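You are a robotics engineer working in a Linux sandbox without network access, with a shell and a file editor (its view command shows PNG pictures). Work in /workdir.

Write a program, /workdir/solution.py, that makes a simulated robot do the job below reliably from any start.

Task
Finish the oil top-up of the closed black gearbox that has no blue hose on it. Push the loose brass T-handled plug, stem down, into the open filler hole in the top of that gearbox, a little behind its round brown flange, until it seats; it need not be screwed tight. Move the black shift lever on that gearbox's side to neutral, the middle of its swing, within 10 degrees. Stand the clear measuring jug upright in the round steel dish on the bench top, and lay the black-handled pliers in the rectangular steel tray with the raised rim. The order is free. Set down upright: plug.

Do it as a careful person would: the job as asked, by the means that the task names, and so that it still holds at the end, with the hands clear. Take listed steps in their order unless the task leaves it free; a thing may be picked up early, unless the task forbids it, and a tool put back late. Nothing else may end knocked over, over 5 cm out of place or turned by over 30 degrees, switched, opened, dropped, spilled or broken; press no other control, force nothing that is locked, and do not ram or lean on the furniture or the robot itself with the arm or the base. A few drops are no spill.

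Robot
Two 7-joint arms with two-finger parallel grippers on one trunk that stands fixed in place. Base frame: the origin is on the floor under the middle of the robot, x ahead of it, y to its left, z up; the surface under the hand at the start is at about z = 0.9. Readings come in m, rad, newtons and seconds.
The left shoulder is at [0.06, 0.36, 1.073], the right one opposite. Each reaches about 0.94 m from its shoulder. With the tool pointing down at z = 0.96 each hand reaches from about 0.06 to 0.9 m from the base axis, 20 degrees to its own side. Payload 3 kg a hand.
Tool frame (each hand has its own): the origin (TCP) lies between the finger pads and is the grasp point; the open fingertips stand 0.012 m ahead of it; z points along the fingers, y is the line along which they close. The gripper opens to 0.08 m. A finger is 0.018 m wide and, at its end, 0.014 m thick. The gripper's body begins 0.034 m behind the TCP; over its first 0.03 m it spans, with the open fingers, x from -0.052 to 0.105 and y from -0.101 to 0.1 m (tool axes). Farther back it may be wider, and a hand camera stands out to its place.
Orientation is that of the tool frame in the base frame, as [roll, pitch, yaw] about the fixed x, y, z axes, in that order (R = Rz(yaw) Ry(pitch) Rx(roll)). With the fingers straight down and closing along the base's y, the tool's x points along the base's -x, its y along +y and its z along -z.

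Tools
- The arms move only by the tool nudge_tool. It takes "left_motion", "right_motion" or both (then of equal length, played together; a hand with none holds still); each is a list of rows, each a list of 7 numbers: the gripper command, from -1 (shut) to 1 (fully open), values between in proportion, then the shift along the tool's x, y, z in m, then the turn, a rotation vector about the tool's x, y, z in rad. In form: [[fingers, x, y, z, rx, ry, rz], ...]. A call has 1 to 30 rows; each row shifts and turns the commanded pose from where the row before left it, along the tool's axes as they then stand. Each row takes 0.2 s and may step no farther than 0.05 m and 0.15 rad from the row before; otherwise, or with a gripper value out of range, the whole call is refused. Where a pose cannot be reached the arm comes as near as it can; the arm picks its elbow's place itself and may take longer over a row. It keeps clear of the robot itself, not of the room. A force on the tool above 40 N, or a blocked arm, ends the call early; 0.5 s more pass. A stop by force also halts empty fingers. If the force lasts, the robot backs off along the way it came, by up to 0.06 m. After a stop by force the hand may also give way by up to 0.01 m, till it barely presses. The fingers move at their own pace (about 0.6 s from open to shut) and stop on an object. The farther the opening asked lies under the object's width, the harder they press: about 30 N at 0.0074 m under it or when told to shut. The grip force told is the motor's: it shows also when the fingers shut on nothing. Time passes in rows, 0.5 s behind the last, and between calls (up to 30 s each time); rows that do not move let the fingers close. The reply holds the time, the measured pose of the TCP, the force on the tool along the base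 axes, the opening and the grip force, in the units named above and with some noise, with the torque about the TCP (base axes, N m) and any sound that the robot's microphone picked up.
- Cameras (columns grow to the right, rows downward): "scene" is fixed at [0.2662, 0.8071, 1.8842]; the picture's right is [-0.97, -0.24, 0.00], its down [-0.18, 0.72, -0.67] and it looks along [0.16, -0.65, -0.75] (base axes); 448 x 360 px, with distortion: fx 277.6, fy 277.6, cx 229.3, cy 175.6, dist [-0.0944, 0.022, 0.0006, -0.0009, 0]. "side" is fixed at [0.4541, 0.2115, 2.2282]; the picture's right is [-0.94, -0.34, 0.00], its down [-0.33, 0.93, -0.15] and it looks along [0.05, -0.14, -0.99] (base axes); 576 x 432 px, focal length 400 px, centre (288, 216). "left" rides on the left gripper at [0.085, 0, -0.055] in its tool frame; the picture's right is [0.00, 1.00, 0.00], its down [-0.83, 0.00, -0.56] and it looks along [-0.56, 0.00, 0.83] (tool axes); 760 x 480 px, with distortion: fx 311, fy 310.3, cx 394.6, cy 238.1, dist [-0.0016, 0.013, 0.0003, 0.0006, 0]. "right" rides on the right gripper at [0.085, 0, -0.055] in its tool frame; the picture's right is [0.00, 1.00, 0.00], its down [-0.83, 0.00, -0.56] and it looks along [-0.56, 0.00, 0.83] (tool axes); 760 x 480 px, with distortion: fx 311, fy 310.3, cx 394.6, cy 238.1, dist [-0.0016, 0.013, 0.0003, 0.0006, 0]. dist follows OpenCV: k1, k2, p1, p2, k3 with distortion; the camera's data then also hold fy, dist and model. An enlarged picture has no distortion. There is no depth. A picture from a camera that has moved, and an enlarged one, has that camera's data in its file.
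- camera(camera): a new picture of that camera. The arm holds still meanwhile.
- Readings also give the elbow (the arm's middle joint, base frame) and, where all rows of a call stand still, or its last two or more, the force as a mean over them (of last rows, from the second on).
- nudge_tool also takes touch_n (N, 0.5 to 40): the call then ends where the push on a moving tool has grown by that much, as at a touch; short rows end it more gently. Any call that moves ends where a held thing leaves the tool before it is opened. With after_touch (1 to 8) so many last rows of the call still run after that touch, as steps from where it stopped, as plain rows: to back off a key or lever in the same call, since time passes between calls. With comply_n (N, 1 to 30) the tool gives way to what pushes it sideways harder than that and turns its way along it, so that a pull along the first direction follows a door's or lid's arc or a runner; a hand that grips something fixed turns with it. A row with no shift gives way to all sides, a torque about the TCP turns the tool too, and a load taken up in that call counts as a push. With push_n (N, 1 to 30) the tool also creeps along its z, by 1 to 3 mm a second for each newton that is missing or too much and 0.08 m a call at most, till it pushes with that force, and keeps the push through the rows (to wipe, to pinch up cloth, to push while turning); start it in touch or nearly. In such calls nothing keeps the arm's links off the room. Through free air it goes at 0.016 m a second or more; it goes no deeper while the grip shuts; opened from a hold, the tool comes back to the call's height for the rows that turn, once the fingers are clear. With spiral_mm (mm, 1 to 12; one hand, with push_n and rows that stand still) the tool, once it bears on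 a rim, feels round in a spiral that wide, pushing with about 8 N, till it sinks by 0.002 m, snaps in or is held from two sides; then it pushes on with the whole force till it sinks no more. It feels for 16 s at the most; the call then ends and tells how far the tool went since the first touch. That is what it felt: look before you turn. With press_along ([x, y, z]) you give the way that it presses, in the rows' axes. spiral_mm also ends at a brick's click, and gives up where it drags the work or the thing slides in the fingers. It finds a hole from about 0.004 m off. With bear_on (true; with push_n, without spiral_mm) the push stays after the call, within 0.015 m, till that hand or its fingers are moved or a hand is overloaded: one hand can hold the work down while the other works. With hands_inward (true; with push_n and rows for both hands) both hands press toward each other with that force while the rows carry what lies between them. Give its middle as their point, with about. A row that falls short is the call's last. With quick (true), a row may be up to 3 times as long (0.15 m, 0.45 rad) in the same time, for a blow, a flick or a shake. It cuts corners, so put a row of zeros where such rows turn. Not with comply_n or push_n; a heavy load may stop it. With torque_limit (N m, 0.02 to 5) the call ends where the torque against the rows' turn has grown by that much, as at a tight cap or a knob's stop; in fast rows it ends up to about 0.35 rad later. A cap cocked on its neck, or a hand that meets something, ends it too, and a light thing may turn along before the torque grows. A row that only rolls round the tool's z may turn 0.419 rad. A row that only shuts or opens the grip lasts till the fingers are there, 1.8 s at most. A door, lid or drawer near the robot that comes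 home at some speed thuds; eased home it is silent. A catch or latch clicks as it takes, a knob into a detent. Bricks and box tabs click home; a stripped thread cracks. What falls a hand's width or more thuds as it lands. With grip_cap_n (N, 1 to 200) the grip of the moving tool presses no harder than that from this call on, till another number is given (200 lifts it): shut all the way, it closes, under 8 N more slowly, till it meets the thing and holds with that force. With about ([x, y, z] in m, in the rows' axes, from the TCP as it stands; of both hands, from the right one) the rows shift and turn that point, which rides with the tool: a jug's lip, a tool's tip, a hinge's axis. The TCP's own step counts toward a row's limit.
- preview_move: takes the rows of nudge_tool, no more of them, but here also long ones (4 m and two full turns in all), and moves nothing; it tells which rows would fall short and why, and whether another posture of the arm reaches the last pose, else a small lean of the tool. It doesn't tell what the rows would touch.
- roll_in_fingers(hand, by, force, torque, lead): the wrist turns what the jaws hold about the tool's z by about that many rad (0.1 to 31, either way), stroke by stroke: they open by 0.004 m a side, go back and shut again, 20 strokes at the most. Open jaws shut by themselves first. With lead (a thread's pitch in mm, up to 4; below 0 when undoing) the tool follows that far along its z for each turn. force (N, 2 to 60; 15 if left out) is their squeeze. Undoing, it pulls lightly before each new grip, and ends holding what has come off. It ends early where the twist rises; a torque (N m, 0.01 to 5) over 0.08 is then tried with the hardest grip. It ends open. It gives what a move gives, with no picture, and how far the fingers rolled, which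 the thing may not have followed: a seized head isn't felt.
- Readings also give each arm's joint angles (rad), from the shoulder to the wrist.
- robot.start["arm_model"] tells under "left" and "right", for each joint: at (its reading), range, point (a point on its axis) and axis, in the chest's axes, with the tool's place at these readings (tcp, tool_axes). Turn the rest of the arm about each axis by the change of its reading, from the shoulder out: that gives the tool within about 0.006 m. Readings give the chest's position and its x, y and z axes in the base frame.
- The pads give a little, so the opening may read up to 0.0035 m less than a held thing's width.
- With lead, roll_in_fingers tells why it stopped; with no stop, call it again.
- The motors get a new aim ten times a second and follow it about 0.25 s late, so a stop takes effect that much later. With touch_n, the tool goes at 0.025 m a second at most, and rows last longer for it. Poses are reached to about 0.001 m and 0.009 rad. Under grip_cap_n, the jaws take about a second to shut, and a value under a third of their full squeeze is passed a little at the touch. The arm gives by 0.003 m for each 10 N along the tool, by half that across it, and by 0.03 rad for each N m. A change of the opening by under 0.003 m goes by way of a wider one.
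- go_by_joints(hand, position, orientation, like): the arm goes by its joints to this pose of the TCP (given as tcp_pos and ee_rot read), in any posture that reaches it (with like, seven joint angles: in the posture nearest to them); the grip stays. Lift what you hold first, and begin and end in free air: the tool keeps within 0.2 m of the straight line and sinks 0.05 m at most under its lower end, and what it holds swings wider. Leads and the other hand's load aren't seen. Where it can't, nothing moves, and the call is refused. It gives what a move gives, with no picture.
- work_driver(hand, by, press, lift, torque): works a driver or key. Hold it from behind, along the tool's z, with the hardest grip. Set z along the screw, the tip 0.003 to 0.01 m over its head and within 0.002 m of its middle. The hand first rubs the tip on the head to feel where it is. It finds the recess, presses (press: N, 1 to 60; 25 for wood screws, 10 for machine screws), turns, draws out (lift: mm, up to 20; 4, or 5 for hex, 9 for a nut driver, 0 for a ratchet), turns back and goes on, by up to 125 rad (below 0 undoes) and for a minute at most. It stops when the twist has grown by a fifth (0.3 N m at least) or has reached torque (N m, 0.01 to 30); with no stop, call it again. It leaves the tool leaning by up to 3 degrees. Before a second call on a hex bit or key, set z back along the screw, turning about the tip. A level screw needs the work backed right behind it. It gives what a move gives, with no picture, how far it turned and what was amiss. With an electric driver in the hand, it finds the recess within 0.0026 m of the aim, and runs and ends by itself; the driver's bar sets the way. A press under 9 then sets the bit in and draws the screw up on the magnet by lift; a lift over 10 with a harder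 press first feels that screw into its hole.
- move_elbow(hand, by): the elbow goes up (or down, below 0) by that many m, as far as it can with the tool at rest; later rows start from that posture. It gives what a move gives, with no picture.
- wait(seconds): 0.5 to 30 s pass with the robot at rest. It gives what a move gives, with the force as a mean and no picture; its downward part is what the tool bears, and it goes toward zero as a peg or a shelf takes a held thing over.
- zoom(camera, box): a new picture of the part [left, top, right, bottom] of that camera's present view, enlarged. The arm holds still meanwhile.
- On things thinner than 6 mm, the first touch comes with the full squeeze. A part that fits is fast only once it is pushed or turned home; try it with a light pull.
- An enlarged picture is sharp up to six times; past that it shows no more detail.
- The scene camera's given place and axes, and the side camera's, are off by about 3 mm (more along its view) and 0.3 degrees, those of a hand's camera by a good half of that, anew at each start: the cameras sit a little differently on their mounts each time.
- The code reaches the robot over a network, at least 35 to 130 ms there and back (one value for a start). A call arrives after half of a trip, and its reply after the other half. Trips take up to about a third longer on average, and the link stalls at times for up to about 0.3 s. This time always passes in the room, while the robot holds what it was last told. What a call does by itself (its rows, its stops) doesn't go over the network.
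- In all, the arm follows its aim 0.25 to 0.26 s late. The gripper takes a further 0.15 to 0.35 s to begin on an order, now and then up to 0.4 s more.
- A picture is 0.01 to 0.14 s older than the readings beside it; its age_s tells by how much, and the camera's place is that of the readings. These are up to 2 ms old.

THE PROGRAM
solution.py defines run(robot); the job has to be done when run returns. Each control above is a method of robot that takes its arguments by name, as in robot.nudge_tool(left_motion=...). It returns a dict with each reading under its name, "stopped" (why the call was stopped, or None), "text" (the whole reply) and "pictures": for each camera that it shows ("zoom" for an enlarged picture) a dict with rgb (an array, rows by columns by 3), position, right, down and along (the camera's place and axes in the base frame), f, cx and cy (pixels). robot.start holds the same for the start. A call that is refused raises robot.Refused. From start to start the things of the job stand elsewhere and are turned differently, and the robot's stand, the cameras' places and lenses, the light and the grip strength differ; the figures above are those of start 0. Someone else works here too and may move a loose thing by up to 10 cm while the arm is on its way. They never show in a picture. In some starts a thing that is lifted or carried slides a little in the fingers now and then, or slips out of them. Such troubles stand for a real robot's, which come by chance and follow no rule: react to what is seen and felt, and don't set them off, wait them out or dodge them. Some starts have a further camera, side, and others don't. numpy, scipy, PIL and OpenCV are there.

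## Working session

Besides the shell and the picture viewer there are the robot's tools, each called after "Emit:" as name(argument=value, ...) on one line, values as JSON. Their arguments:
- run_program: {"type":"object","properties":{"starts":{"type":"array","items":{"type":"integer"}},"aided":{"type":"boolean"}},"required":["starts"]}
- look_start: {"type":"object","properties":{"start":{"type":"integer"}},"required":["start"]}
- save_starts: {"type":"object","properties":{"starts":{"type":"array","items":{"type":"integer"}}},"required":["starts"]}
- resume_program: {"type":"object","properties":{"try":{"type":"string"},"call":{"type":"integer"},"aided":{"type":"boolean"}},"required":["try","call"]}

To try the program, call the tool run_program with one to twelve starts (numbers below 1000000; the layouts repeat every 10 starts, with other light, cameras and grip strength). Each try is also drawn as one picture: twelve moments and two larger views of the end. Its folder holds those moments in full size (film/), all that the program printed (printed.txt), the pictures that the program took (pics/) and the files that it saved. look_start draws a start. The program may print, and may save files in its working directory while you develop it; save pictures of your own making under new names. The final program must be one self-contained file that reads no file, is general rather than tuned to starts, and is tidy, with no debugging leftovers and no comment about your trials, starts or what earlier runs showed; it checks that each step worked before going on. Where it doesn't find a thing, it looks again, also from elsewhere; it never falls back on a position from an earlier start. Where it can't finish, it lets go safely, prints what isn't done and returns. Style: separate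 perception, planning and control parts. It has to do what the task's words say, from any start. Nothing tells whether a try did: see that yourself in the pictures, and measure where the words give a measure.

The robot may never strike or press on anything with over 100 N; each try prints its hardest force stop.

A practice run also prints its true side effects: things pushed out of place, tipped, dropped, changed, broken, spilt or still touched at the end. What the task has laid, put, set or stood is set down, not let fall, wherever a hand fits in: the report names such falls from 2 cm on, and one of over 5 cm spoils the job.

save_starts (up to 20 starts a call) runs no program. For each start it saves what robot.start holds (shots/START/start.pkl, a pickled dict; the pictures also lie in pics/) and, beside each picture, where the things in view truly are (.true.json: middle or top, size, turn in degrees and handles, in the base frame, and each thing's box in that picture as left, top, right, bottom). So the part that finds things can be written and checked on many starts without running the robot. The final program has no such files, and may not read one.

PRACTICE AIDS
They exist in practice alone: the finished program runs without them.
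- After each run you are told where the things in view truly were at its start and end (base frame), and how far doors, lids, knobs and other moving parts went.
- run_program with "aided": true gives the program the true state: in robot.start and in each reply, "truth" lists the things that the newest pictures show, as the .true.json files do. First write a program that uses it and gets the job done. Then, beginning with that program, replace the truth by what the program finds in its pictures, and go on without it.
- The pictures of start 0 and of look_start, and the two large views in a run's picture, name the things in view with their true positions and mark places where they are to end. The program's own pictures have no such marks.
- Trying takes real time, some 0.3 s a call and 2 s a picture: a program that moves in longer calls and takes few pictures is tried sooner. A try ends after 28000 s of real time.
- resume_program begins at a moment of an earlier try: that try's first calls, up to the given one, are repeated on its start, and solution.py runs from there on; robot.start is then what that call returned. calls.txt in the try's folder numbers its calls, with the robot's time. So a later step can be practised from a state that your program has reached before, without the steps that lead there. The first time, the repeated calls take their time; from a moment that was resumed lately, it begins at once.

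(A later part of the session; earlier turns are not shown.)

```bash
cd /workdir && ls && wc -l src/*.py && cat build.sh && cat src/p0.py src/p1.py
```

```text
__pycache__
build.sh
dev
pics
runs
shots
solution.py
src
src_015
start0
t1.py
t2.py
v
   82 src/p0.py
  125 src/p1.py
  329 src/p2.py
  296 src/p3.py
  529 src/p4.py
 1361 total
#!/bin/bash
cd /workdir; cat src/p0.py src/p1.py src/p2.py src/p3.py src/p4.py > solution.py
if [ "$1" != final ]; then cat dev/dbg.py "$@" >> solution.py; fi
python -c "import solution" && (python -m pyflakes solution.py 2>/dev/null; true)
"""Finish a gearbox oil top-up: seat the filler plug, shift the lever to neutral,
stand the measuring jug in the dish and lay the pliers in the tray.

The file has four parts: shapes of the things, perception, planning and control.
Lengths are in metres and angles in radians. A pose is a 4 x 4 matrix in the base frame.
"""
import math
from collections import namedtuple
from contextlib import suppress
from functools import cached_property, partial

import cv2
import numpy as np
from scipy import fft
from scipy.spatial.transform import Rotation

BENCH = 0.9
UP = np.array([0.0, 0.0, 1.0])


# ---------------------------------------------------------------- poses

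def make_pose(place, axes=None):
    pose = np.eye(4)
    pose[:3, 3] = place
    if axes is not None:
        pose[:3, :3] = axes
    return pose


def turn(vector):
    return Rotation.from_rotvec(vector).as_matrix()


def standing(x, y, yaw, z=BENCH):
    return make_pose([x, y, z], turn(UP * yaw))


def shifted(pose, shift):
    return make_pose(pose[:3, 3] + shift, pose[:3, :3])


def raised(pose, height):
    return shifted(pose, UP * height)


def backed(tool, distance):
    """The tool drawn back along its fingers."""
    return shifted(tool, -distance * tool[:3, 2])


def carry(pose, points):
    """Points given in a pose's own frame, in the frame that the pose is given in."""
    return np.asarray(points, float) @ pose[:3, :3].T + pose[:3, 3]


def inverse(pose):
    return make_pose(-pose[:3, :3].T @ pose[:3, 3], pose[:3, :3].T)


def yaw_of(pose):
    return math.atan2(pose[1, 0], pose[0, 0])


def tilt_of(pose):
    return math.acos(np.clip(pose[2, 2], -1, 1))


def wrap(angle, period=2 * math.pi):
    return (angle + period / 2) % period - period / 2


def gap(a, b):
    """Distance and angle between two poses."""
    angle = Rotation.from_matrix(a[:3, :3].T @ b[:3, :3]).magnitude()
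    return float(np.linalg.norm(a[:3, 3] - b[:3, 3])), float(angle)


def tool_down(place, yaw=0.0, lean=0.0):
    """Fingers down. At yaw 0 the camera is on the robot's side; a lean makes it look more steeply."""
    return make_pose(place, turn(UP * yaw) @ np.diag([-1.0, 1.0, -1.0]) @ turn([0, lean, 0]))


# ---------------------------------------------------------------- shapes of the things
# Each shape has its origin on the bench under the thing, with z up.

def path(corners, z=None, spacing=0.003):
    """An edge as rows of point and direction, along a line of corners."""
    corners = np.asarray(corners, float)
    if z is not None:
        corners = np.column_stack([corners, np.full(len(corners), z)])
    run = np.append(0, np.cumsum(np.linalg.norm(np.diff(corners, axis=0), axis=1)))
    count = max(2, round(run[-1] / spacing))
    marks = (np.arange(count) + 0.5) * run[-1] / count
    before, points, after = (np.column_stack([np.interp(marks + side, run, c) for c in corners.T])
                             for side in (-spacing / 4, 0, spacing / 4))
    return np.hstack([points, (after - before) / np.linalg.norm(after - before, axis=1)[:, None]])


def arc(radius, start=0.0, end=2 * math.pi, middle=(0, 0)):
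    angles = np.linspace(start, end, 73)
    return np.column_stack([np.cos(angles), np.sin(angles)]) * radius + middle


def rounded_box(length, width, radius):
    signs = [(1, 1), (-1, 1), (-1, -1), (1, -1)]
    corners = [arc(radius, k * math.pi / 2, (k + 1) * math.pi / 2,
                   (sx * (length / 2 - radius), sy * (width / 2 - radius))) for k, (sx, sy) in enumerate(signs)]
    return np.vstack(corners + [corners[0][:1]])


def prism(corners, bottom, top):
    return np.vstack([np.insert(corners, 2, z, axis=1) for z in (bottom, top)])


def beside(line, offset):
    along = np.gradient(line, axis=0)
    return line + offset * along[:, ::-1] * [-1, 1] / np.linalg.norm(along, axis=1)[:, None]


# The gearbox: origin under the filler hole, x away from the flange.
RING_TOP, HOLE_FLOOR = 0.294, 0.289
FLANGE_MIDDLE, FLANGE_RADIUS = np.array([-0.1, -0.0365, 0.212]), 0.058
FILLER_EDGES = np.vstack([path(arc(radius), RING_TOP, 0.0015) for radius in (0.0167, 0.0092)])
NAME_PLATE = [(-0.013, -0.095), (-0.013, -0.041), (-0.004, -0.041), (0.002, -0.046), (0.011, -0.05),
              (0.011, -0.095), (-0.013, -0.095)]
FLANGE_EDGE = path(np.insert(arc(FLANGE_RADIUS), 0, 0, axis=1) + FLANGE_MIDDLE, spacing=0.005)
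GEARBOX_EDGES = np.vstack([path(NAME_PLATE, 0.287), FILLER_EDGES[::3], FLANGE_EDGE])

# The lever: origin on its shaft at the plate's outer face, z along the lever, turning about y.
LEVER_SHAFT = np.array([-0.006, -0.1205, 0.266])
LEVER_EDGES = np.vstack([
    path([(-0.0087, 0, -0.009), (-0.0087, 0, 0.035), (0.0087, 0, 0.035), (0.0087, 0, -0.009)], spacing=0.002),
    path(np.insert(arc(0.0038, middle=(0, 0.028)), 1, -0.014, axis=1), spacing=0.001),
    path(np.insert(arc(0.0065), 1, -0.0065, axis=1), spacing=0.002),
    *(path([(side, 0, 0.028), (side, -0.014, 0.028)], spacing=0.001) for side in (-0.0038, 0.0038))])

# The plug: origin under the stem, x along the T-bar. Its parts are convex.
BAR_HEIGHT, BAR_END, BAR_RADIUS = 0.0333, 0.0218, 0.0037
PLUG_MIDDLE = np.array([0, 0, 0.017])
PLUG_PARTS = [
    prism(arc(0.0078)[:-1:3], 0.0004, 0.0075),
    prism(arc(0.0132)[:-1:12], 0.0075, 0.0155),
    prism(arc(0.0038)[:-1:6], 0.0155, BAR_HEIGHT),
    np.vstack([np.roll(prism(arc(BAR_RADIUS * math.cos(a))[:-1:6], -end, end), 1, axis=1)
               for a in (0, 0.5, 1.0, 1.5) for end in [BAR_END - BAR_RADIUS * (1 - math.sin(a))]]) + UP * BAR_HEIGHT]
# It rests on its stem, on its side with the bar level, or on its side and one end of the bar.
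PLUG_RESTS = [shifted(rest, -UP * carry(rest, np.vstack(PLUG_PARTS))[:, 2].min())
              for tilt, roll in ((0, 0), (113, 0), (73, 60), (73, -60))
              for rest in [make_pose(0, turn([math.radians(tilt), 0, 0]) @ turn(UP * math.radians(roll)))]]

# The jug: x towards the handle.
JUG_HEIGHT, JUG_RIM = 0.145, 0.0598
JUG_SPOUT = np.array([(-0.07, 0.007), (-0.072, 0), (-0.07, -0.007)])
JUG_EDGES = np.vstack([
    path(np.vstack([JUG_SPOUT[1:], arc(JUG_RIM, -2.4, 2.4), JUG_SPOUT[:2]]), JUG_HEIGHT),
    path(arc(0.0495), 0.002, 0.005), path(arc(0.0405), 0.001, 0.015),
    *(path([(0.06, side), (0.092, side)], 0.13, 0.002) for side in (-0.0107, 0.0107))])

DISH_RIM, DISH_FLOOR = 0.041, 0.014
DISH_EDGES = np.vstack([path(arc(0.074), DISH_RIM), path(arc(0.0625), DISH_FLOOR, 0.008)])

# The tray: x along its length.
TRAY_RIM, TRAY_FLOOR = 0.018, (0.22, 0.16)
TRAY_EDGES = np.vstack([path(rounded_box(0.24, 0.18, 0.012), TRAY_RIM, 0.004),
                        path(rounded_box(*TRAY_FLOOR, 0.008), 0.002, 0.012)])

# The pliers: x from the jaws to the handles' ends. The crosswise strokes beyond the ends count
# against things whose arms run on.
PLIERS_HANDLES = np.array([
    [(-0.027, 0.0101), (0.0, 0.02), (0.02, 0.0251), (0.04, 0.0278), (0.06, 0.0278), (0.078, 0.0258)],
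    [(-0.025, -0.0072), (0.0, -0.0161), (0.02, -0.0225), (0.04, -0.0265), (0.06, -0.027), (0.079, -0.0246)]])
PLIERS_HEAD = [[(-0.0625, 0.0062), (-0.091, -0.001)], [(-0.0617, -0.0125), (-0.092, -0.012)],
               [(-0.043, 0.006), (-0.028, 0.012)], [(-0.043, -0.006), (-0.026, -0.009)]]
PLIERS_EDGES = np.vstack([
    *(path(beside(handle, side), 0.007) for handle in PLIERS_HANDLES for side in (-0.0046, 0.0046)),
    *(path(line, 0.004, 0.002) for line in PLIERS_HEAD), path(arc(0.0089, middle=(-0.05, -0.0007)), 0.008, 0.0015),
    *(path(handle[-1] + [(x, -0.008), (x, 0.008)], 0.007, 0.004) for handle in PLIERS_HANDLES
      for x in np.arange(0.008, 0.025, 0.004))])

# Edges; the point to look at and the radius round it; the turn after which the thing looks the
# same again; the least score at which it counts as seen.
Shape = namedtuple("Shape", "edges middle radius period least_score")
SHAPES = {
    "gearbox": Shape(GEARBOX_EDGES, (-0.04, -0.04, 0.26), 0.1, 2 * math.pi, 0.45),
    "filler": Shape(FILLER_EDGES, (0, 0, RING_TOP), 0.02, 0, 0.4),
    "lever": Shape(LEVER_EDGES, (0, 0, 0.015), 0.035, 0, 0.4),
    "plug": Shape(None, PLUG_MIDDLE, 0.03, 2 * math.pi, 0.68),
    "jug": Shape(JUG_EDGES, (0, 0, 0.1), 0.11, 2 * math.pi, 0.55),
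    "dish": Shape(DISH_EDGES, (0, 0, 0.03), 0.08, 0, 0.65),
    "tray": Shape(TRAY_EDGES, (0, 0, 0.01), 0.15, math.pi, 0.65),
    "pliers": Shape(PLIERS_EDGES, (-0.01, 0, 0.007), 0.1, 2 * math.pi, 0.52),
}

# Boxes (lowest and highest corner) that hold each thing, to keep clear of.
BOXES = {
    "gearbox": [((-0.118, -0.095, 0.154), (-0.08, 0.022, 0.27)), ((-0.08, -0.11, 0.1), (0.22, 0.05, 0.29)),
                ((0.025, -0.135, 0.1), (0.22, 0.075, 0.33)), ((-0.055, -0.115, 0), (0.14, 0.04, 0.1)),
                ((-0.02, -0.175, 0), (0.04, -0.11, 0.09)), ((0.07, -0.215, 0.236), (0.096, 0.195, 0.26))],
    "jug": [((-0.065, -0.055, 0), (0.055, 0.055, JUG_HEIGHT)), ((0.055, -0.01, 0.025), (0.103, 0.01, 0.138))],
    "dish": [((-0.07, -0.07, 0), (0.07, 0.07, DISH_RIM))],
    "tray": [((-0.12, -0.09, 0), (0.12, -0.082, TRAY_RIM)), ((-0.12, 0.082, 0), (0.12, 0.09, TRAY_RIM)),
             ((-0.12, -0.09, 0), (-0.112, 0.09, TRAY_RIM)), ((0.112, -0.09, 0), (0.12, 0.09, TRAY_RIM))],
    "plug": [((-BAR_END, -0.012, 0), (BAR_END, 0.012, 0.037))],
    "pliers": [((-0.1, -0.032, 0), (0.08, 0.032, 0.012))],
}
```

```bash
cd /workdir && cat src/p2.py
```

```text
# ---------------------------------------------------------------- perception

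Fit = namedtuple("Fit", "pose score")


class View:
    """A hand camera's picture without distortion, and the part of it that the fingers leave free."""

    def __init__(self, picture, tool, opening):
        self.f, self.middle = float(picture["f"]), np.array([picture["cx"], picture["cy"]], float)
        self.eye = np.asarray(picture["position"], float)
        self.axes = np.array([picture["right"], picture["down"], picture["along"]], float)
        self.rgb = np.ascontiguousarray(picture["rgb"])
        self.free = np.ones(self.rgb.shape[:2], np.float32)
        if picture.get("dist") is not None:
            given, square = (np.array([[self.f, 0, self.middle[0]], [0, fy, self.middle[1]], [0, 0, 1]])
                             for fy in (picture.get("fy", self.f), self.f))
            table = cv2.initUndistortRectifyMap(given, np.asarray(picture["dist"], float), None, square,
                                                self.rgb.shape[1::-1], cv2.CV_32FC1)
            self.rgb = cv2.remap(self.rgb, *table, cv2.INTER_LINEAR, borderMode=cv2.BORDER_REPLICATE)
            self.free = cv2.remap(self.free, *table, cv2.INTER_NEAREST)
        self.free = cv2.erode(self.free, np.ones((9, 9)), borderValue=0)
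        for side in (-1, 1):
            finger = [(x, side * (opening / 2 + y), z) for x in (-0.009, 0.009)
                      for y, z in ((0, 0.01), (0.015, 0.01), (0.03, -0.035), (0, -0.035))]
            paint_hull(self.free, self.project(carry(tool, finger)), 0)
        self.fields = {}

    def depth(self, points):
        return (points - self.eye) @ self.axes[2]

    def project(self, points):
        local = (points - self.eye) @ self.axes.T
        return self.middle + self.f * local[..., :2] / np.maximum(local[..., 2:], 1e-3)

    def on_level(self, pixel, height):
        """Where a pixel's ray meets a level plane, or None."""
        ray = np.append((pixel - self.middle) / self.f, 1) @ self.axes
        if ray[2] < -0.1 and height < self.eye[2]:
            return self.eye + ray * (height - self.eye[2]) / ray[2]
        return None

    def edge_field(self, blur):
        level = int(np.clip(round(2 * math.log2(blur)), 0, 8))
        if level not in self.fields:
            self.fields[level] = edge_directions(self.rgb, 2 ** (level / 2), self.free)
        return self.fields[level]

    def from_above(self, grid, height):
        """The edge field of a level plane as if seen from straight above, and its free part."""
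        pixels = self.project(np.dstack([grid, np.full(grid.shape[:2], height)]))
        free = sample(self.free, pixels)
        field = edge_directions(sample(self.rgb, pixels, cv2.BORDER_REPLICATE), 1.2, free)
        return field[..., 0] + 1j * field[..., 1], free

    @cached_property
    def brass(self):
        """Per pixel, from 0 to 1, how much its colour is that of brass."""
        red, green, blue = np.moveaxis(cv2.GaussianBlur(self.rgb.astype(np.float32), (0, 0), 0.7), 2, 0)
        yellow = (green - blue) / (green + blue + 20)
        reddish = (red - green) / (red + green + 20)
        return np.clip((yellow - 0.35 * np.maximum(reddish, 0.05) - 0.075) / 0.09, 0, 1)


def sample(image, pixels, border=cv2.BORDER_CONSTANT):
    return cv2.remap(image, np.ascontiguousarray(pixels, np.float32), None, cv2.INTER_LINEAR, borderMode=border)


def paint_hull(image, pixels, value):
    cv2.fillConvexPoly(image, cv2.convexHull(np.clip(pixels * 16, -1e6, 1e6).astype(np.int32)), value, shift=4)


def edge_directions(rgb, blur, free):
    """Per pixel, the doubled direction across the edge there; its length says how clear the edge is."""
    smooth = cv2.GaussianBlur(np.log(rgb.astype(np.float32) + 10), (0, 0), blur)
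    gx, gy = (cv2.Sobel(smooth, cv2.CV_32F, *order) * (blur / 8) for order in ((1, 0), (0, 1)))
    field = np.dstack([(gx * gx - gy * gy).mean(axis=2), (2 * gx * gy).mean(axis=2)])
    strength = np.hypot(field[..., 0], field[..., 1])
    around = cv2.GaussianBlur(strength, (0, 0), 2 * blur) + 0.012 ** 2
    return field * (free / (around + strength / 3))[..., None]


def carry_all(poses, points):
    return points @ poses[:, :3, :3].transpose(0, 2, 1) + poses[:, None, :3, 3]


def edge_score(views, edges, poses, grain):
    """How well the edges lie on those in the views, for each of many poses."""
    points = carry_all(poses, edges[:, :3])
    onward = carry_all(poses, edges[:, :3] + 1e-4 * edges[:, 3:])
    total, seen = np.zeros(len(poses)), np.zeros(len(poses))
    for view in views:
        pixels = view.project(points)
        dx, dy = np.moveaxis(view.project(onward) - pixels, -1, 0)
        field = sample(view.edge_field(grain * view.f / max(view.depth(points[0]).mean(), 0.05)), pixels)
        match = field[..., 0] * (dy * dy - dx * dx) - field[..., 1] * 2 * dx * dy
        total += (match / (dx * dx + dy * dy + 1e-12)).mean(axis=1)
        seen += sample(view.free, pixels).mean(axis=1)
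    return total / np.maximum(seen, 0.35 + 0.25 * len(views))


class BrassPatch:
    """The brass patches of a view that come near one place, to compare with the plug's silhouette."""

    def __init__(self, view, place, radius=0.042, side=160):
        self.view = view
        self.scale = side * max(view.depth(place), 0.05) / (2 * radius * view.f)
        self.corner = view.project(place) - side / 2 / self.scale
        pixels = np.dstack(np.meshgrid(np.arange(side), np.arange(side))) / self.scale + self.corner
        brass = cv2.morphologyEx(sample(view.brass, pixels), cv2.MORPH_CLOSE, np.ones((3, 3)))
        _, labels = cv2.connectedComponents((brass > 0.1).astype(np.uint8))
        central = slice(side * 3 // 10, side * 7 // 10)
        self.brass = brass * np.isin(labels, labels[central, central])
        self.free = np.maximum(sample(view.free, pixels), self.brass)
        self.amount = float(self.brass.sum())

    def overlap(self, poses):
        """Shared area over joint area, for each of many poses of the plug."""
        scores = []
        for parts in zip(*((self.view.project(carry_all(poses, part)) - self.corner) * self.scale
                           for part in PLUG_PARTS)):
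            drawn = np.zeros(self.brass.shape, np.uint8)
            for part in parts:
                paint_hull(drawn, part, 1)
            inside = drawn.view(bool)
            shared = self.brass[inside].sum()
            scores.append(shared / (self.free[inside].sum() + self.amount - shared + 1))
        return np.array(scores)


def middle_of(name, pose):
    return carry(pose, SHAPES[name].middle)


def matcher(name, views, near):
    """A function that scores many poses of a thing near the given one, at a coarser or finer grain."""
    if name != "plug":
        return lambda poses, grain=0.001: edge_score(views, SHAPES[name].edges, poses, grain)
    patches = [BrassPatch(view, middle_of(name, near)) for view in views]
    return lambda poses, grain=None: sum(patch.overlap(poses) for patch in patches) / len(patches)


def varied(pose, frame, steps):
    """The pose after each of the steps: three shifts and three turns, in the given frame."""
    steps = np.asarray(steps, float)
    moves = np.tile(np.eye(4), (len(steps), 1, 1))
    moves[:, :3, 3], moves[:, :3, :3] = steps[:, :3], turn(steps[:, 3:])
    return frame @ moves @ inverse(frame) @ pose


def fit(name, views, pose, spread, frame=None, grains=(0.002, 0.001)):
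    """The best pose near the given one, by sampling ever more narrowly round the best samples."""
    score = matcher(name, views, pose)
    frame = make_pose(middle_of(name, pose)) if frame is None else frame
    chance = np.random.default_rng(0)
    for stage, grain in enumerate(grains):
        mean, cover = np.zeros(6), np.diag(np.square(np.multiply(spread, 0.4 ** stage)))
        for _ in range(5):
            steps = chance.multivariate_normal(mean, cover, 80, method="eigh")
            steps[0] = mean
            best = steps[np.argsort(-score(varied(pose, frame, steps), grain))[:10]]
            cover = 0.25 * cover + 0.75 * (best - mean).T @ (best - mean) / len(best)
            mean = best.mean(axis=0)
        pose = varied(pose, frame, [mean])[0]
    return Fit(pose, float(score(pose[None], grains[-1])[0]))


def fit_level(name, views, pose, shift=0.002, rise=0.0):
    """Fit a thing that keeps its tilt."""
    return fit(name, views, pose, [shift, shift, rise, 0, 0, 0.06 if SHAPES[name].period else 0])


def fit_resting(name, views, pose):
    """Fit a thing that rests level on its floor, unless it clearly leans on something."""
    level = fit_level(name, views, pose)
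    if name not in ("plug", "pliers", "jug"):
        return level
    leaning = fit(name, views, level.pose, [0.004] * 3 + [0.1] * 3, grains=(0.004, 0.002, 0.001))
    return leaning if leaning.score > level.score + 0.12 and gap(leaning.pose, level.pose)[1] > 0.06 else level


def edge_places(name, views, middle, reach, floor, count=5, cell=0.002):
    """Likely standing poses of a thing within an area, by correlation of its level edges."""
    shape = SHAPES[name]
    level = shape.edges[np.abs(shape.edges[:, 5]) < 1e-6]
    radius = np.linalg.norm(level[:, :2], axis=1).max()
    sizes = [fft.next_fast_len(int(2 * (r + radius) / cell) + 8) for r in reach]
    grid = np.dstack(np.meshgrid(*(m + (np.arange(n) - n // 2) * cell for m, n in zip(middle, sizes))))
    layers = []
    for z in np.unique(level[:, 2].round(4)):
        fields, free = zip(*(view.from_above(grid, floor + z) for view in views))
        spectrum = fft.fft2((sum(fields) / np.maximum(sum(free), 1)).astype(np.complex64))
        layers.append((level[np.abs(level[:, 2] - z) < 1e-4], spectrum))
    best, best_yaw = np.full(grid.shape[:2], -np.inf), np.zeros(grid.shape[:2])
    for yaw in np.arange(0, shape.period + 1e-6, 2.5 * cell / radius):
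        product = 0
        for edges, spectrum in layers:
            points, along = ((edges[:, k] + 1j * edges[:, k + 1]) * np.exp(1j * yaw) for k in (0, 3))
            stencil = np.zeros(spectrum.shape, np.complex64)
            np.add.at(stencil, tuple(np.rint(part / cell).astype(int) for part in (points.imag, points.real)),
                      -along ** 2)
            product = product + spectrum * fft.fft2(stencil).conj()
        scores = fft.ifft2(product).real
        best_yaw[scores > best] = yaw
        best = np.maximum(best, scores)
    best[(np.abs(grid - middle) > reach).any(axis=2)] = -np.inf
    places = []
    for _ in range(count):
        index = np.unravel_index(np.argmax(best), best.shape)
        places.append(standing(*grid[index], best_yaw[index], floor))
        best[np.linalg.norm(grid - grid[index], axis=2) < radius / 4] = -np.inf
    return places


def brass_places(views, middle, reach, floor):
    """Likely resting poses of the plug within an area, at brass patches of its size."""
    places, spots = [], []
    for view in views:
        _, _, stats, centres = cv2.connectedComponentsWithStats((view.brass > 0.6).astype(np.uint8))
        for area, centre in zip(stats[1:, cv2.CC_STAT_AREA], centres[1:]):
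            spot = view.on_level(centre, floor + 0.014)
            if spot is None or (np.abs(spot[:2] - middle) > reach).any():
                continue
            if not 2.5e-4 < area * (view.depth(spot) / view.f) ** 2 < 1.8e-3:
                continue
            if any(np.linalg.norm(spot - other) < 0.02 for other in spots):
                continue
            spots.append(spot)
            for rest in PLUG_RESTS:
                poses = np.array([standing(0, 0, yaw, floor) @ rest for yaw in np.arange(24) * math.pi / 12])
                for pose in poses:
                    height = middle_of("plug", pose)[2]
                    pose[:3, 3] += view.on_level(centre, height) - middle_of("plug", pose)
                places.append(poses[np.argmax(matcher("plug", [view], poses[0])(poses))])
    return places


def floor_under(world, place):
    """The height of the surface on which a thing at this place would rest."""
    if "gearbox" in world:
        x, y, _ = carry(inverse(world["gearbox"]), place)
        if -0.05 < x < 0.22 and -0.11 < y < 0.05:
            return BENCH + HOLE_FLOOR
    if "dish" in world and np.linalg.norm(place[:2] - world["dish"][:2, 3]) < 0.045:
        return BENCH + DISH_FLOOR
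    return BENCH


def sightings(name, views, world, middle, reach):
    """Fits of a thing within an area, on each surface that it may rest on, the best first."""
    floors = {"plug": (0, DISH_FLOOR, HOLE_FLOOR), "jug": (0, DISH_FLOOR)}.get(name, (0,))
    fits = []
    for floor in np.add(BENCH, floors):
        places = (brass_places(views, middle, reach, floor) if name == "plug"
                  else edge_places(name, views, middle, reach, floor))
        fits += [fit_level(name, views, pose) for pose in places
                 if len(floors) == 1 or abs(floor_under(world, middle_of(name, pose)) - floor) < 1e-6]
    return sorted(fits, key=lambda found: -found.score)


def find_near(name, view, world, guess, reach):
    """The best fit of a thing at the guess or within reach of it."""
    fits = sightings(name, [view], world, guess[:2, 3], (reach + 0.02 * (name == "plug"),) * 2)
    pose = max(fits + [fit_level(name, [view], guess)], key=lambda found: found.score).pose
    if name in ("plug", "tray"):
        pose = min(pose, pose @ standing(0, 0, math.pi, 0), key=lambda twin: gap(twin, guess)[1])
    return fit_resting(name, [view], pose)


class HeldPlug:
    """Follows the plug between the fingers, against a view taken as they closed on it.

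    Only a change from that view counts, so that the errors of the camera's mount drop out.
    """

    def __init__(self, view, tool, pose):
        centred = fit("plug", [view], pose, [0, 0.0015, 0, 0, 0, 0], tool).pose
        self.first = inverse(tool) @ centred
        self.first_seen = inverse(tool) @ fit("plug", [view], centred, [0.002, 0.0003, 0.002, 0, 0, 0], tool).pose

    def pose_in_hand(self, view, tool):
        """The plug's pose in the tool's frame. A slide or swing must fit clearly better than none."""
        unmoved = tool @ self.first_seen
        score = matcher("plug", [view], unmoved)
        steps = [(x, 0, z, 0, swing, 0) for x in np.arange(-0.008, 0.009, 0.002)
                 for z in np.arange(-0.004, 0.013, 0.002) for swing in np.arange(-0.7, 0.71, 0.1)]
        poses = varied(unmoved, tool, steps)
        swung = fit("plug", [view], poses[np.argmax(score(poses))], [0.002, 0.0003, 0.002, 0, 0.04, 0], tool)
        slid = fit("plug", [view], unmoved, [0.003, 0.0003, 0.005, 0, 0, 0], tool)
        best = Fit(unmoved, max(score(unmoved[None])[0], SHAPES["plug"].least_score - 0.05))
        for found in (slid, swung):
            if found.score > best.score + 0.05:
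                best = found
        return inverse(tool) @ best.pose @ inverse(self.first_seen) @ self.first


def lever_pose(view, gearbox):
    """The fit of the shift lever, and its angle from neutral."""
    shaft = gearbox @ make_pose(LEVER_SHAFT)
    poses = varied(shaft, shaft, [(x, y, 0, 0, angle, 0) for x in np.arange(-0.006, 0.007, 0.002)
                                  for y in np.arange(-0.006, 0.007, 0.002) for angle in np.arange(-0.65, 0.66, 0.05)])
    guess = poses[np.argmax(matcher("lever", [view], shaft)(poses, 0.001))]
    found = fit("lever", [view], guess, [0.001, 0.001, 0, 0, 0.04, 0], shaft, (0.001, 0.0005))
    along = gearbox[:3, :3].T @ found.pose[:3, 2]
    return found, math.atan2(along[0], along[2])


def hanging_pose(view, lying):
    """The pose of the plug once it has swung down about its bar."""
    bar = lying @ make_pose([0, 0, BAR_HEIGHT])
    poses = varied(lying, bar, [(0, 0, 0, angle, 0, 0) for angle in np.arange(-2.6, 2.6, 0.05)])
    return poses[np.argmax(matcher("plug", [view], bar @ make_pose(-PLUG_MIDDLE))(poses))]


def filler_pose(views, gearbox):
    """The gearbox's pose as set by its filler ring."""
    shifts = np.arange(-0.012, 0.0121, 0.001)
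    poses = varied(gearbox, np.eye(4), [(x, y, 0, 0, 0, 0) for x in shifts for y in shifts])
    guess = poses[np.argmax(matcher("filler", views, gearbox)(poses, 0.0007))]
    return fit("filler", views, guess, [0.001, 0.001, 0, 0, 0, 0], grains=(0.0008, 0.0005, 0.0004))


def is_sure(name, found):
    return found.score > SHAPES[name].least_score + 0.1


def way_gone(name, before, after):
    return np.linalg.norm(middle_of(name, after) - middle_of(name, before))
```

```bash
cd /workdir && cat src/p3.py
```

```text
# ---------------------------------------------------------------- planning

SIDES = {"left": 1, "right": -1}
SHOULDER = np.array([0.06, 0.36, 1.073])
SHORTEST_REACH, LONGEST_REACH = 0.18, 0.705
WRIST_RANGE = (-3.25, 1.7)
TRAVEL_HEIGHT = BENCH + 0.22
MARGIN = 0.025
DESTINATIONS = {"plug": "gearbox", "jug": "dish", "pliers": "tray"}
HOVER = {"plug": 0.06, "jug": 0.055, "pliers": 0.05}

# Balls (middle and radius, in the tool frame) that hold the hand, its camera and the wrist.
HAND_BALLS = np.array([*((0, y, z, 0.033) for y in (-0.07, -0.025, 0.025, 0.07) for z in (-0.066, -0.09)),
                       (-0.03, 0, -0.058, 0.024), (0.055, 0, -0.075, 0.015), (0.085, 0, -0.055, 0.026),
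                       *((0, 0, z, 0.06) for z in (-0.15, -0.2, -0.25, -0.3))])
# Balls that hold a carried thing, in its own frame.
LOAD_BALLS = {
    "plug": np.array([(0, 0, 0.02, 0.024)]),
    "jug": np.array([(0, 0, 0.05, 0.055), (0, 0, 0.1, 0.065), (0.09, 0, 0.045, 0.02), (0.09, 0, 0.115, 0.025)]),
    "pliers": np.array([(x, y, 0.007, 0.01) for x, y in ((-0.09, 0), (-0.04, 0), (0.02, -0.025), (0.02, 0.025),
                                                         (0.07, -0.025), (0.07, 0.025))]),
}

# The tool's pose in the thing's frame, the opening to come with, the least and greatest width that
# the fingers may meet, and how much less good this grip is than the best one.
Grip = namedtuple("Grip", "tool opening narrowest widest cost")
Plan = namedtuple("Plan", "cost hand grip goal")


def shoulder_of(hand):
    return SHOULDER * [1, SIDES[hand], 1]


def wrist_of(hand, tool):
    """The middle of the wrist, and the direction from the tool's axis to it."""
    flange = carry(tool, [0, 0, -0.207])
    inward = shoulder_of(hand) - flange
    inward -= tool[:3, 2] * (inward @ tool[:3, 2])
    inward /= np.linalg.norm(inward) + 1e-9
    return flange + 0.088 * inward, inward


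def heading(hand, tool):
    """The tool's yaw, counted the way round that the last joint can turn, and about that joint's angle."""
    outward = tool[:3, 3] - shoulder_of(hand)
    bearing = math.atan2(outward[1], outward[0])
    yaw = math.atan2(-tool[0, 1], tool[1, 1])
    joint = wrap(SIDES[hand] * (yaw - bearing) - np.mean(WRIST_RANGE)) + np.mean(WRIST_RANGE)
    return bearing + SIDES[hand] * joint, joint


def stretch(hand, tool):
    return np.linalg.norm(wrist_of(hand, tool)[0] - shoulder_of(hand))


def in_reach(hand, tool):
    return (SHORTEST_REACH < stretch(hand, tool) < LONGEST_REACH
            and WRIST_RANGE[0] < heading(hand, tool)[1] < WRIST_RANGE[1])


def between(hand, start, goal, step, swing):
    """Evenly spaced poses from start (left out) to goal, turning the way that the wrist can."""
    yaws = [heading(hand, pose)[0] for pose in (start, goal)]
    if gap(start, goal)[1] < 0.5:
        yaws[1] = yaws[0] + wrap(yaws[1] - yaws[0])
    first, last = (turn(-UP * yaw) @ pose[:3, :3] for yaw, pose in zip(yaws, (start, goal)))
    lean = Rotation.from_matrix(first.T @ last).as_rotvec()
    shift = goal[:3, 3] - start[:3, 3]
    count = max(1, math.ceil(np.linalg.norm(shift) / step),
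                math.ceil((abs(yaws[1] - yaws[0]) + np.linalg.norm(lean)) / swing))
    return [make_pose(start[:3, 3] + part * shift,
                      turn(UP * np.interp(part, (0, 1), yaws)) @ first @ turn(part * lean))
            for part in np.arange(1, count + 1) / count]


def carry_balls(pose, balls):
    return np.column_stack([carry(pose, balls[:, :3]), balls[:, 3]])


def finger_balls(opening):
    return np.array([(0, side * (opening / 2 + y), z, radius) for side in (-1, 1)
                     for y, z, radius in ((0.008, 0.002, 0.01), (0.014, -0.022, 0.014))])


def distance_to(world, names, balls):
    """The least distance from the balls to the named things."""
    least = 1.0
    for name in set(names) & set(world):
        local = carry(inverse(world[name]), balls[:, :3])
        for low, high in BOXES[name]:
            outside = np.maximum(np.subtract(low, local), np.subtract(local, high))
            depth = np.linalg.norm(np.maximum(outside, 0), axis=1) + np.minimum(outside.max(axis=1), 0)
            least = min(least, (depth - balls[:, 3]).min())
    return least


def clearance(world, hand, tool, opening, touching=(), load=None):
    """The room round the arm and its load. The fingers and the load may come to the things in touching."""
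    wrist, inward = wrist_of(hand, tool)
    body = np.vstack([carry_balls(tool, HAND_BALLS), [*wrist, 0.075], [*(wrist + 0.1 * inward + 0.05 * UP), 0.07]])
    tips = finger_balls(opening) if load is None else np.vstack([finger_balls(opening), load])
    others = set(world) - set(touching)
    return min(distance_to(world, others | set(touching) & {"gearbox"}, body), (body[:, 2] - body[:, 3]).min() - BENCH,
               distance_to(world, others, carry_balls(tool, tips)))


def route(world, hand, start, goal, opening, touching=(), load=None):
    """The shortest way up, across and down that keeps clear and in reach, or None."""
    def room(tool):
        return clearance(world, hand, tool, opening, touching, load)

    def lifted(pose, height, pull):
        return shifted(pose, [-pull, 0, max(height - pose[2, 3], 0)])

    def ends(pose):
        return pose, backed(pose, 0.09), shifted(pose, [-0.1, 0, 0.02])

    def length(way):
        legs = np.linalg.norm(np.diff([pose[:3, 3] for pose in way], axis=0), axis=1)
        return legs.sum() + 0.01 * np.count_nonzero(legs)

    needed = min(MARGIN, room(start) - 0.004, room(goal) - 0.004)
    lowest = max(start[2, 3], goal[2, 3])
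    if load is None and np.linalg.norm(start[:2, 3] - goal[:2, 3]) > 0.13:
        lowest = max(lowest, TRAVEL_HEIGHT)
    heights = [lowest] + [height for height in BENCH + np.array([0.15, 0.22, 0.3, 0.38]) if height > lowest]
    ways = [[start, leave, lifted(leave, height, first), lifted(enter, height, second), enter, goal]
            for leave in ends(start) for enter in ends(goal)
            for height in heights for first in (0, 0.05, 0.12) for second in (0, 0.05, 0.12)]
    if min(start[2, 3], goal[2, 3]) > TRAVEL_HEIGHT:
        ways.append([start, goal])
    for way in sorted(ways, key=length):
        tools = (tool for a, b in zip(way, way[1:]) for tool in between(hand, a, b, 0.02, 0.15))
        if all(SHORTEST_REACH - 0.01 < stretch(hand, tool) < LONGEST_REACH + 0.01 and room(tool) >= needed
               for tool in tools):
            return [pose for before, pose in zip(way, way[1:]) if max(gap(before, pose)) > 1e-4]
    return None


def pose_cost(world, hand, tool, hover, opening, touching):
    """How awkward it is to come to this pose from the one that hovers over it: infinite where it cannot be done."""
    if not (in_reach(hand, tool) and in_reach(hand, hover)):
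        return math.inf
    room = min(clearance(world, hand, pose, opening, touching) for pose in (tool, hover))
    if room < 0:
        return math.inf
    farthest = carry(tool, HAND_BALLS[:, :3])[:, 0].max()
    return (3 * max(0.0, 1 - room / MARGIN) ** 2 + 0.1 * (heading(hand, tool)[1] - np.mean(WRIST_RANGE)) ** 2
            + 10 * max(0.0, stretch(hand, hover) - 0.62) + 30 * max(0.0, 0.23 - stretch(hand, tool))
            + 3 * farthest - 2 * SIDES[hand] * tool[1, 3])


def high_stop(world, hand, tool, opening, touching):
    """The farthest pose straight behind the tool's from which to look, as far as reach and room allow."""
    for distance in (0.11, 0.09, 0.07):
        stop = backed(tool, distance)
        if in_reach(hand, stop) and clearance(world, hand, stop, opening, touching) > 0.005:
            return stop
    return backed(tool, 0.055)


def without(world, name):
    return {other: pose for other, pose in world.items() if other != name}


def touchable(world, name):
    """A thing and what it rests on."""
    place = middle_of(name, world[name])
    return [name] + {0: [], DISH_FLOOR: ["dish"], HOLE_FLOOR: ["gearbox"]}[round(floor_under(world, place) - BENCH, 4)]


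def is_upright(pose):
    return tilt_of(pose) < 0.4


def firm_grips(name):
    """The ways to take an upright thing to its goal: the jug by its wall, the pliers by a handle, the plug by its bar."""
    flips = (0, math.pi)
    if name == "jug":
        wall = make_pose([JUG_RIM - 0.002, 0, JUG_HEIGHT - 0.023], turn([0, 0.08, 0]))
        return [Grip(standing(0, 0, side * angle, 0) @ wall @ tool_down([0, 0, 0], math.pi / 2 + flip),
                     0.05, 0.0015, 0.009, abs(angle - 1.5))
                for side in (-1, 1) for angle in (1.0, 1.25, 1.5, 1.75, 2.0) for flip in flips]
    if name == "pliers":
        return [Grip(tool_down([*handle[1:3].mean(axis=0), 0.014], math.atan2(*(handle[2] - handle[1])[::-1]) + flip),
                     0.024, 0.004, 0.015, 0) for handle in PLIERS_HANDLES for flip in flips]
    return [Grip(tool_down([0, 0, BAR_HEIGHT - 0.003], flip, lean), 0.036, 0.003, 0.012, 4 * abs(lean))
            for flip in flips for lean in (-0.2, 0, 0.2)]


def bar_end_grips(pose):
    """The ways to take a lying plug by the two ends of its bar, if that is level."""
    if abs(pose[2, 0]) > 0.3:
        return []
    place = carry(pose, [0, 0, BAR_HEIGHT]) + UP * 0.008
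    return [Grip(inverse(pose) @ tool_down(place, yaw_of(pose) + side * math.pi / 2, lean), 0.06, 0.036, 0.048,
                 4 * abs(lean)) for side in (-1, 1) for lean in (-0.45, -0.25, 0, 0.25)]


def loose_grips(pose):
    """The ways to take the plug anyhow, best square to its bar."""
    place = middle_of("plug", pose) + UP * 0.006
    tools = [(tool_down(place, yaw_of(pose) + yaw, lean), 2 * abs(lean) + 1.5 * abs(math.sin(2 * yaw)))
             for yaw in np.arange(16) * math.pi / 8 for lean in (-0.35, 0, 0.35, 0.7, 1.0)]
    return [Grip(inverse(pose) @ tool, 0.06, 0.003, 0.05, cost) for tool, cost in tools]


def goals_for(name, world):
    """The poses in which a thing may end, each with how much less good it is than the best."""
    if name == "plug":
        return [(world["gearbox"] @ standing(0, 0, yaw, HOLE_FLOOR), 0) for yaw in np.arange(12) * math.pi / 6]
    if name == "pliers":
        return [(world["tray"] @ standing(0, aside, flip + yaw, 0.002) @ standing(0.01, 0, 0, 0),
                 2 * abs(yaw) + 12 * abs(aside))
                for flip in (0, math.pi) for yaw, aside in ((0, 0), (-0.25, 0), (0.25, 0), (0, -0.03), (0, 0.03))]
    x, y = world["dish"][:2, 3]
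    return [(standing(x, y, math.pi + yaw, BENCH + DISH_FLOOR), max(0.0, abs(yaw) - 0.6) ** 2)
            for yaw in np.arange(-12, 12) * math.pi / 12]


def goal_plans(world, name, hand, grip, start, goals):
    """The ways to put down a thing that this hand holds by this grip, coming from start; the best first."""
    plans = []
    others = without(world, name)
    for goal, cost in goals:
        tool = goal @ grip.tool
        touching = touchable({**others, name: goal}, name) if name == "plug" else []
        cost += pose_cost(others, hand, tool, raised(tool, HOVER[name]), grip.opening, touching)
        cost += 0.3 * abs(heading(hand, tool)[0] - heading(hand, start)[0])
        if name == "jug":
            cost += 4 * max(0.0, 1 - distance_to(world, ["gearbox"], carry_balls(goal, LOAD_BALLS[name])) / MARGIN)
        plans.append(Plan(cost, hand, grip, goal))
    return sorted((plan for plan in plans if plan.cost < math.inf), key=lambda plan: plan.cost)


def grip_options(world, name, grips, failed):
    """Cost, hand and grip of each way to get at a thing. Those near a failed tool pose cost more."""
    options = []
    for hand in SIDES:
        for grip in grips:
            tool = world[name] @ grip.tool
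            cost = grip.cost + pose_cost(world, hand, tool, backed(tool, HOVER[name]), grip.opening,
                                         touchable(world, name))
            cost += 4 * sum(distance < 0.012 and angle < 0.15 for distance, angle in (gap(tool, t) for t in failed))
            if cost < math.inf:
                options.append((cost, hand, grip))
    return options


def whole_plans(world, name, options, goals):
    """The ways to take a thing and bring it to one of the goals, the best first."""
    plans = [end._replace(cost=cost + end.cost) for cost, hand, grip in options
             for end in goal_plans(world, name, hand, grip, world[name] @ grip.tool, goals)[:1]]
    return sorted(plans, key=lambda plan: plan.cost)


def plans_to_goal(world, name, failed):
    grips = firm_grips(name) if is_upright(world[name]) else []
    return whole_plans(world, name, grip_options(world, name, grips, failed), goals_for(name, world))


def plans_to_stand(world, name, failed):
    """The ways to stand the plug up where it lies on the bench."""
    pose = world[name]
    grips = bar_end_grips(pose) if not is_upright(pose) and touchable(world, name) == [name] else []
    return whole_plans(world, name, grip_options(world, name, grips, failed), [(pose, 0)])


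def plans_to_put_aside(world, name, failed, home):
    """The ways to bring a thing to a free place near its home, from where it can be taken on to its goal."""
    pose, others = world[name], without(world, name)
    middle = middle_of(name, pose)
    options = grip_options(world, name, loose_grips(pose) if name == "plug" else firm_grips(name), failed)
    places = [home[:2, 3] + (x, y) for x in np.arange(-3, 2) * 0.04 for y in np.arange(-10, 11) * 0.04]
    for place in sorted(places, key=lambda place: np.linalg.norm(place - home[:2, 3])):
        upright = standing(*place, yaw_of(pose))
        if place[0] < 0.28 or distance_to(others, others, carry_balls(upright, LOAD_BALLS[name])) < 0.04:
            continue
        goal = shifted(pose, [*(place - middle[:2]), BENCH - floor_under(world, middle)])
        plans = whole_plans(world, name, options, [(goal, 0)])
        if plans and plans_to_goal({**others, name: upright}, name, []):
            return plans
    return []


def is_done(name, world):
    """Whether a thing is where the job wants it."""
    pose = inverse(world[DESTINATIONS[name]]) @ world[name]
    if name == "pliers":
        corners = carry(pose, [(-0.1, -0.005, 0), (0.08, -0.03, 0), (0.08, 0.03, 0)])
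        return bool((np.abs(corners[:, :2]) < np.divide(TRAY_FLOOR, 2) + 0.003).all()) and tilt_of(pose) < 0.1
    if name == "jug":
        return np.linalg.norm(pose[:2, 3]) < 0.018 and tilt_of(pose) < 0.1
    return np.linalg.norm(pose[:2, 3]) < 0.003 and pose[2, 3] < HOLE_FLOOR + 0.0028 and tilt_of(pose) < 0.15
```

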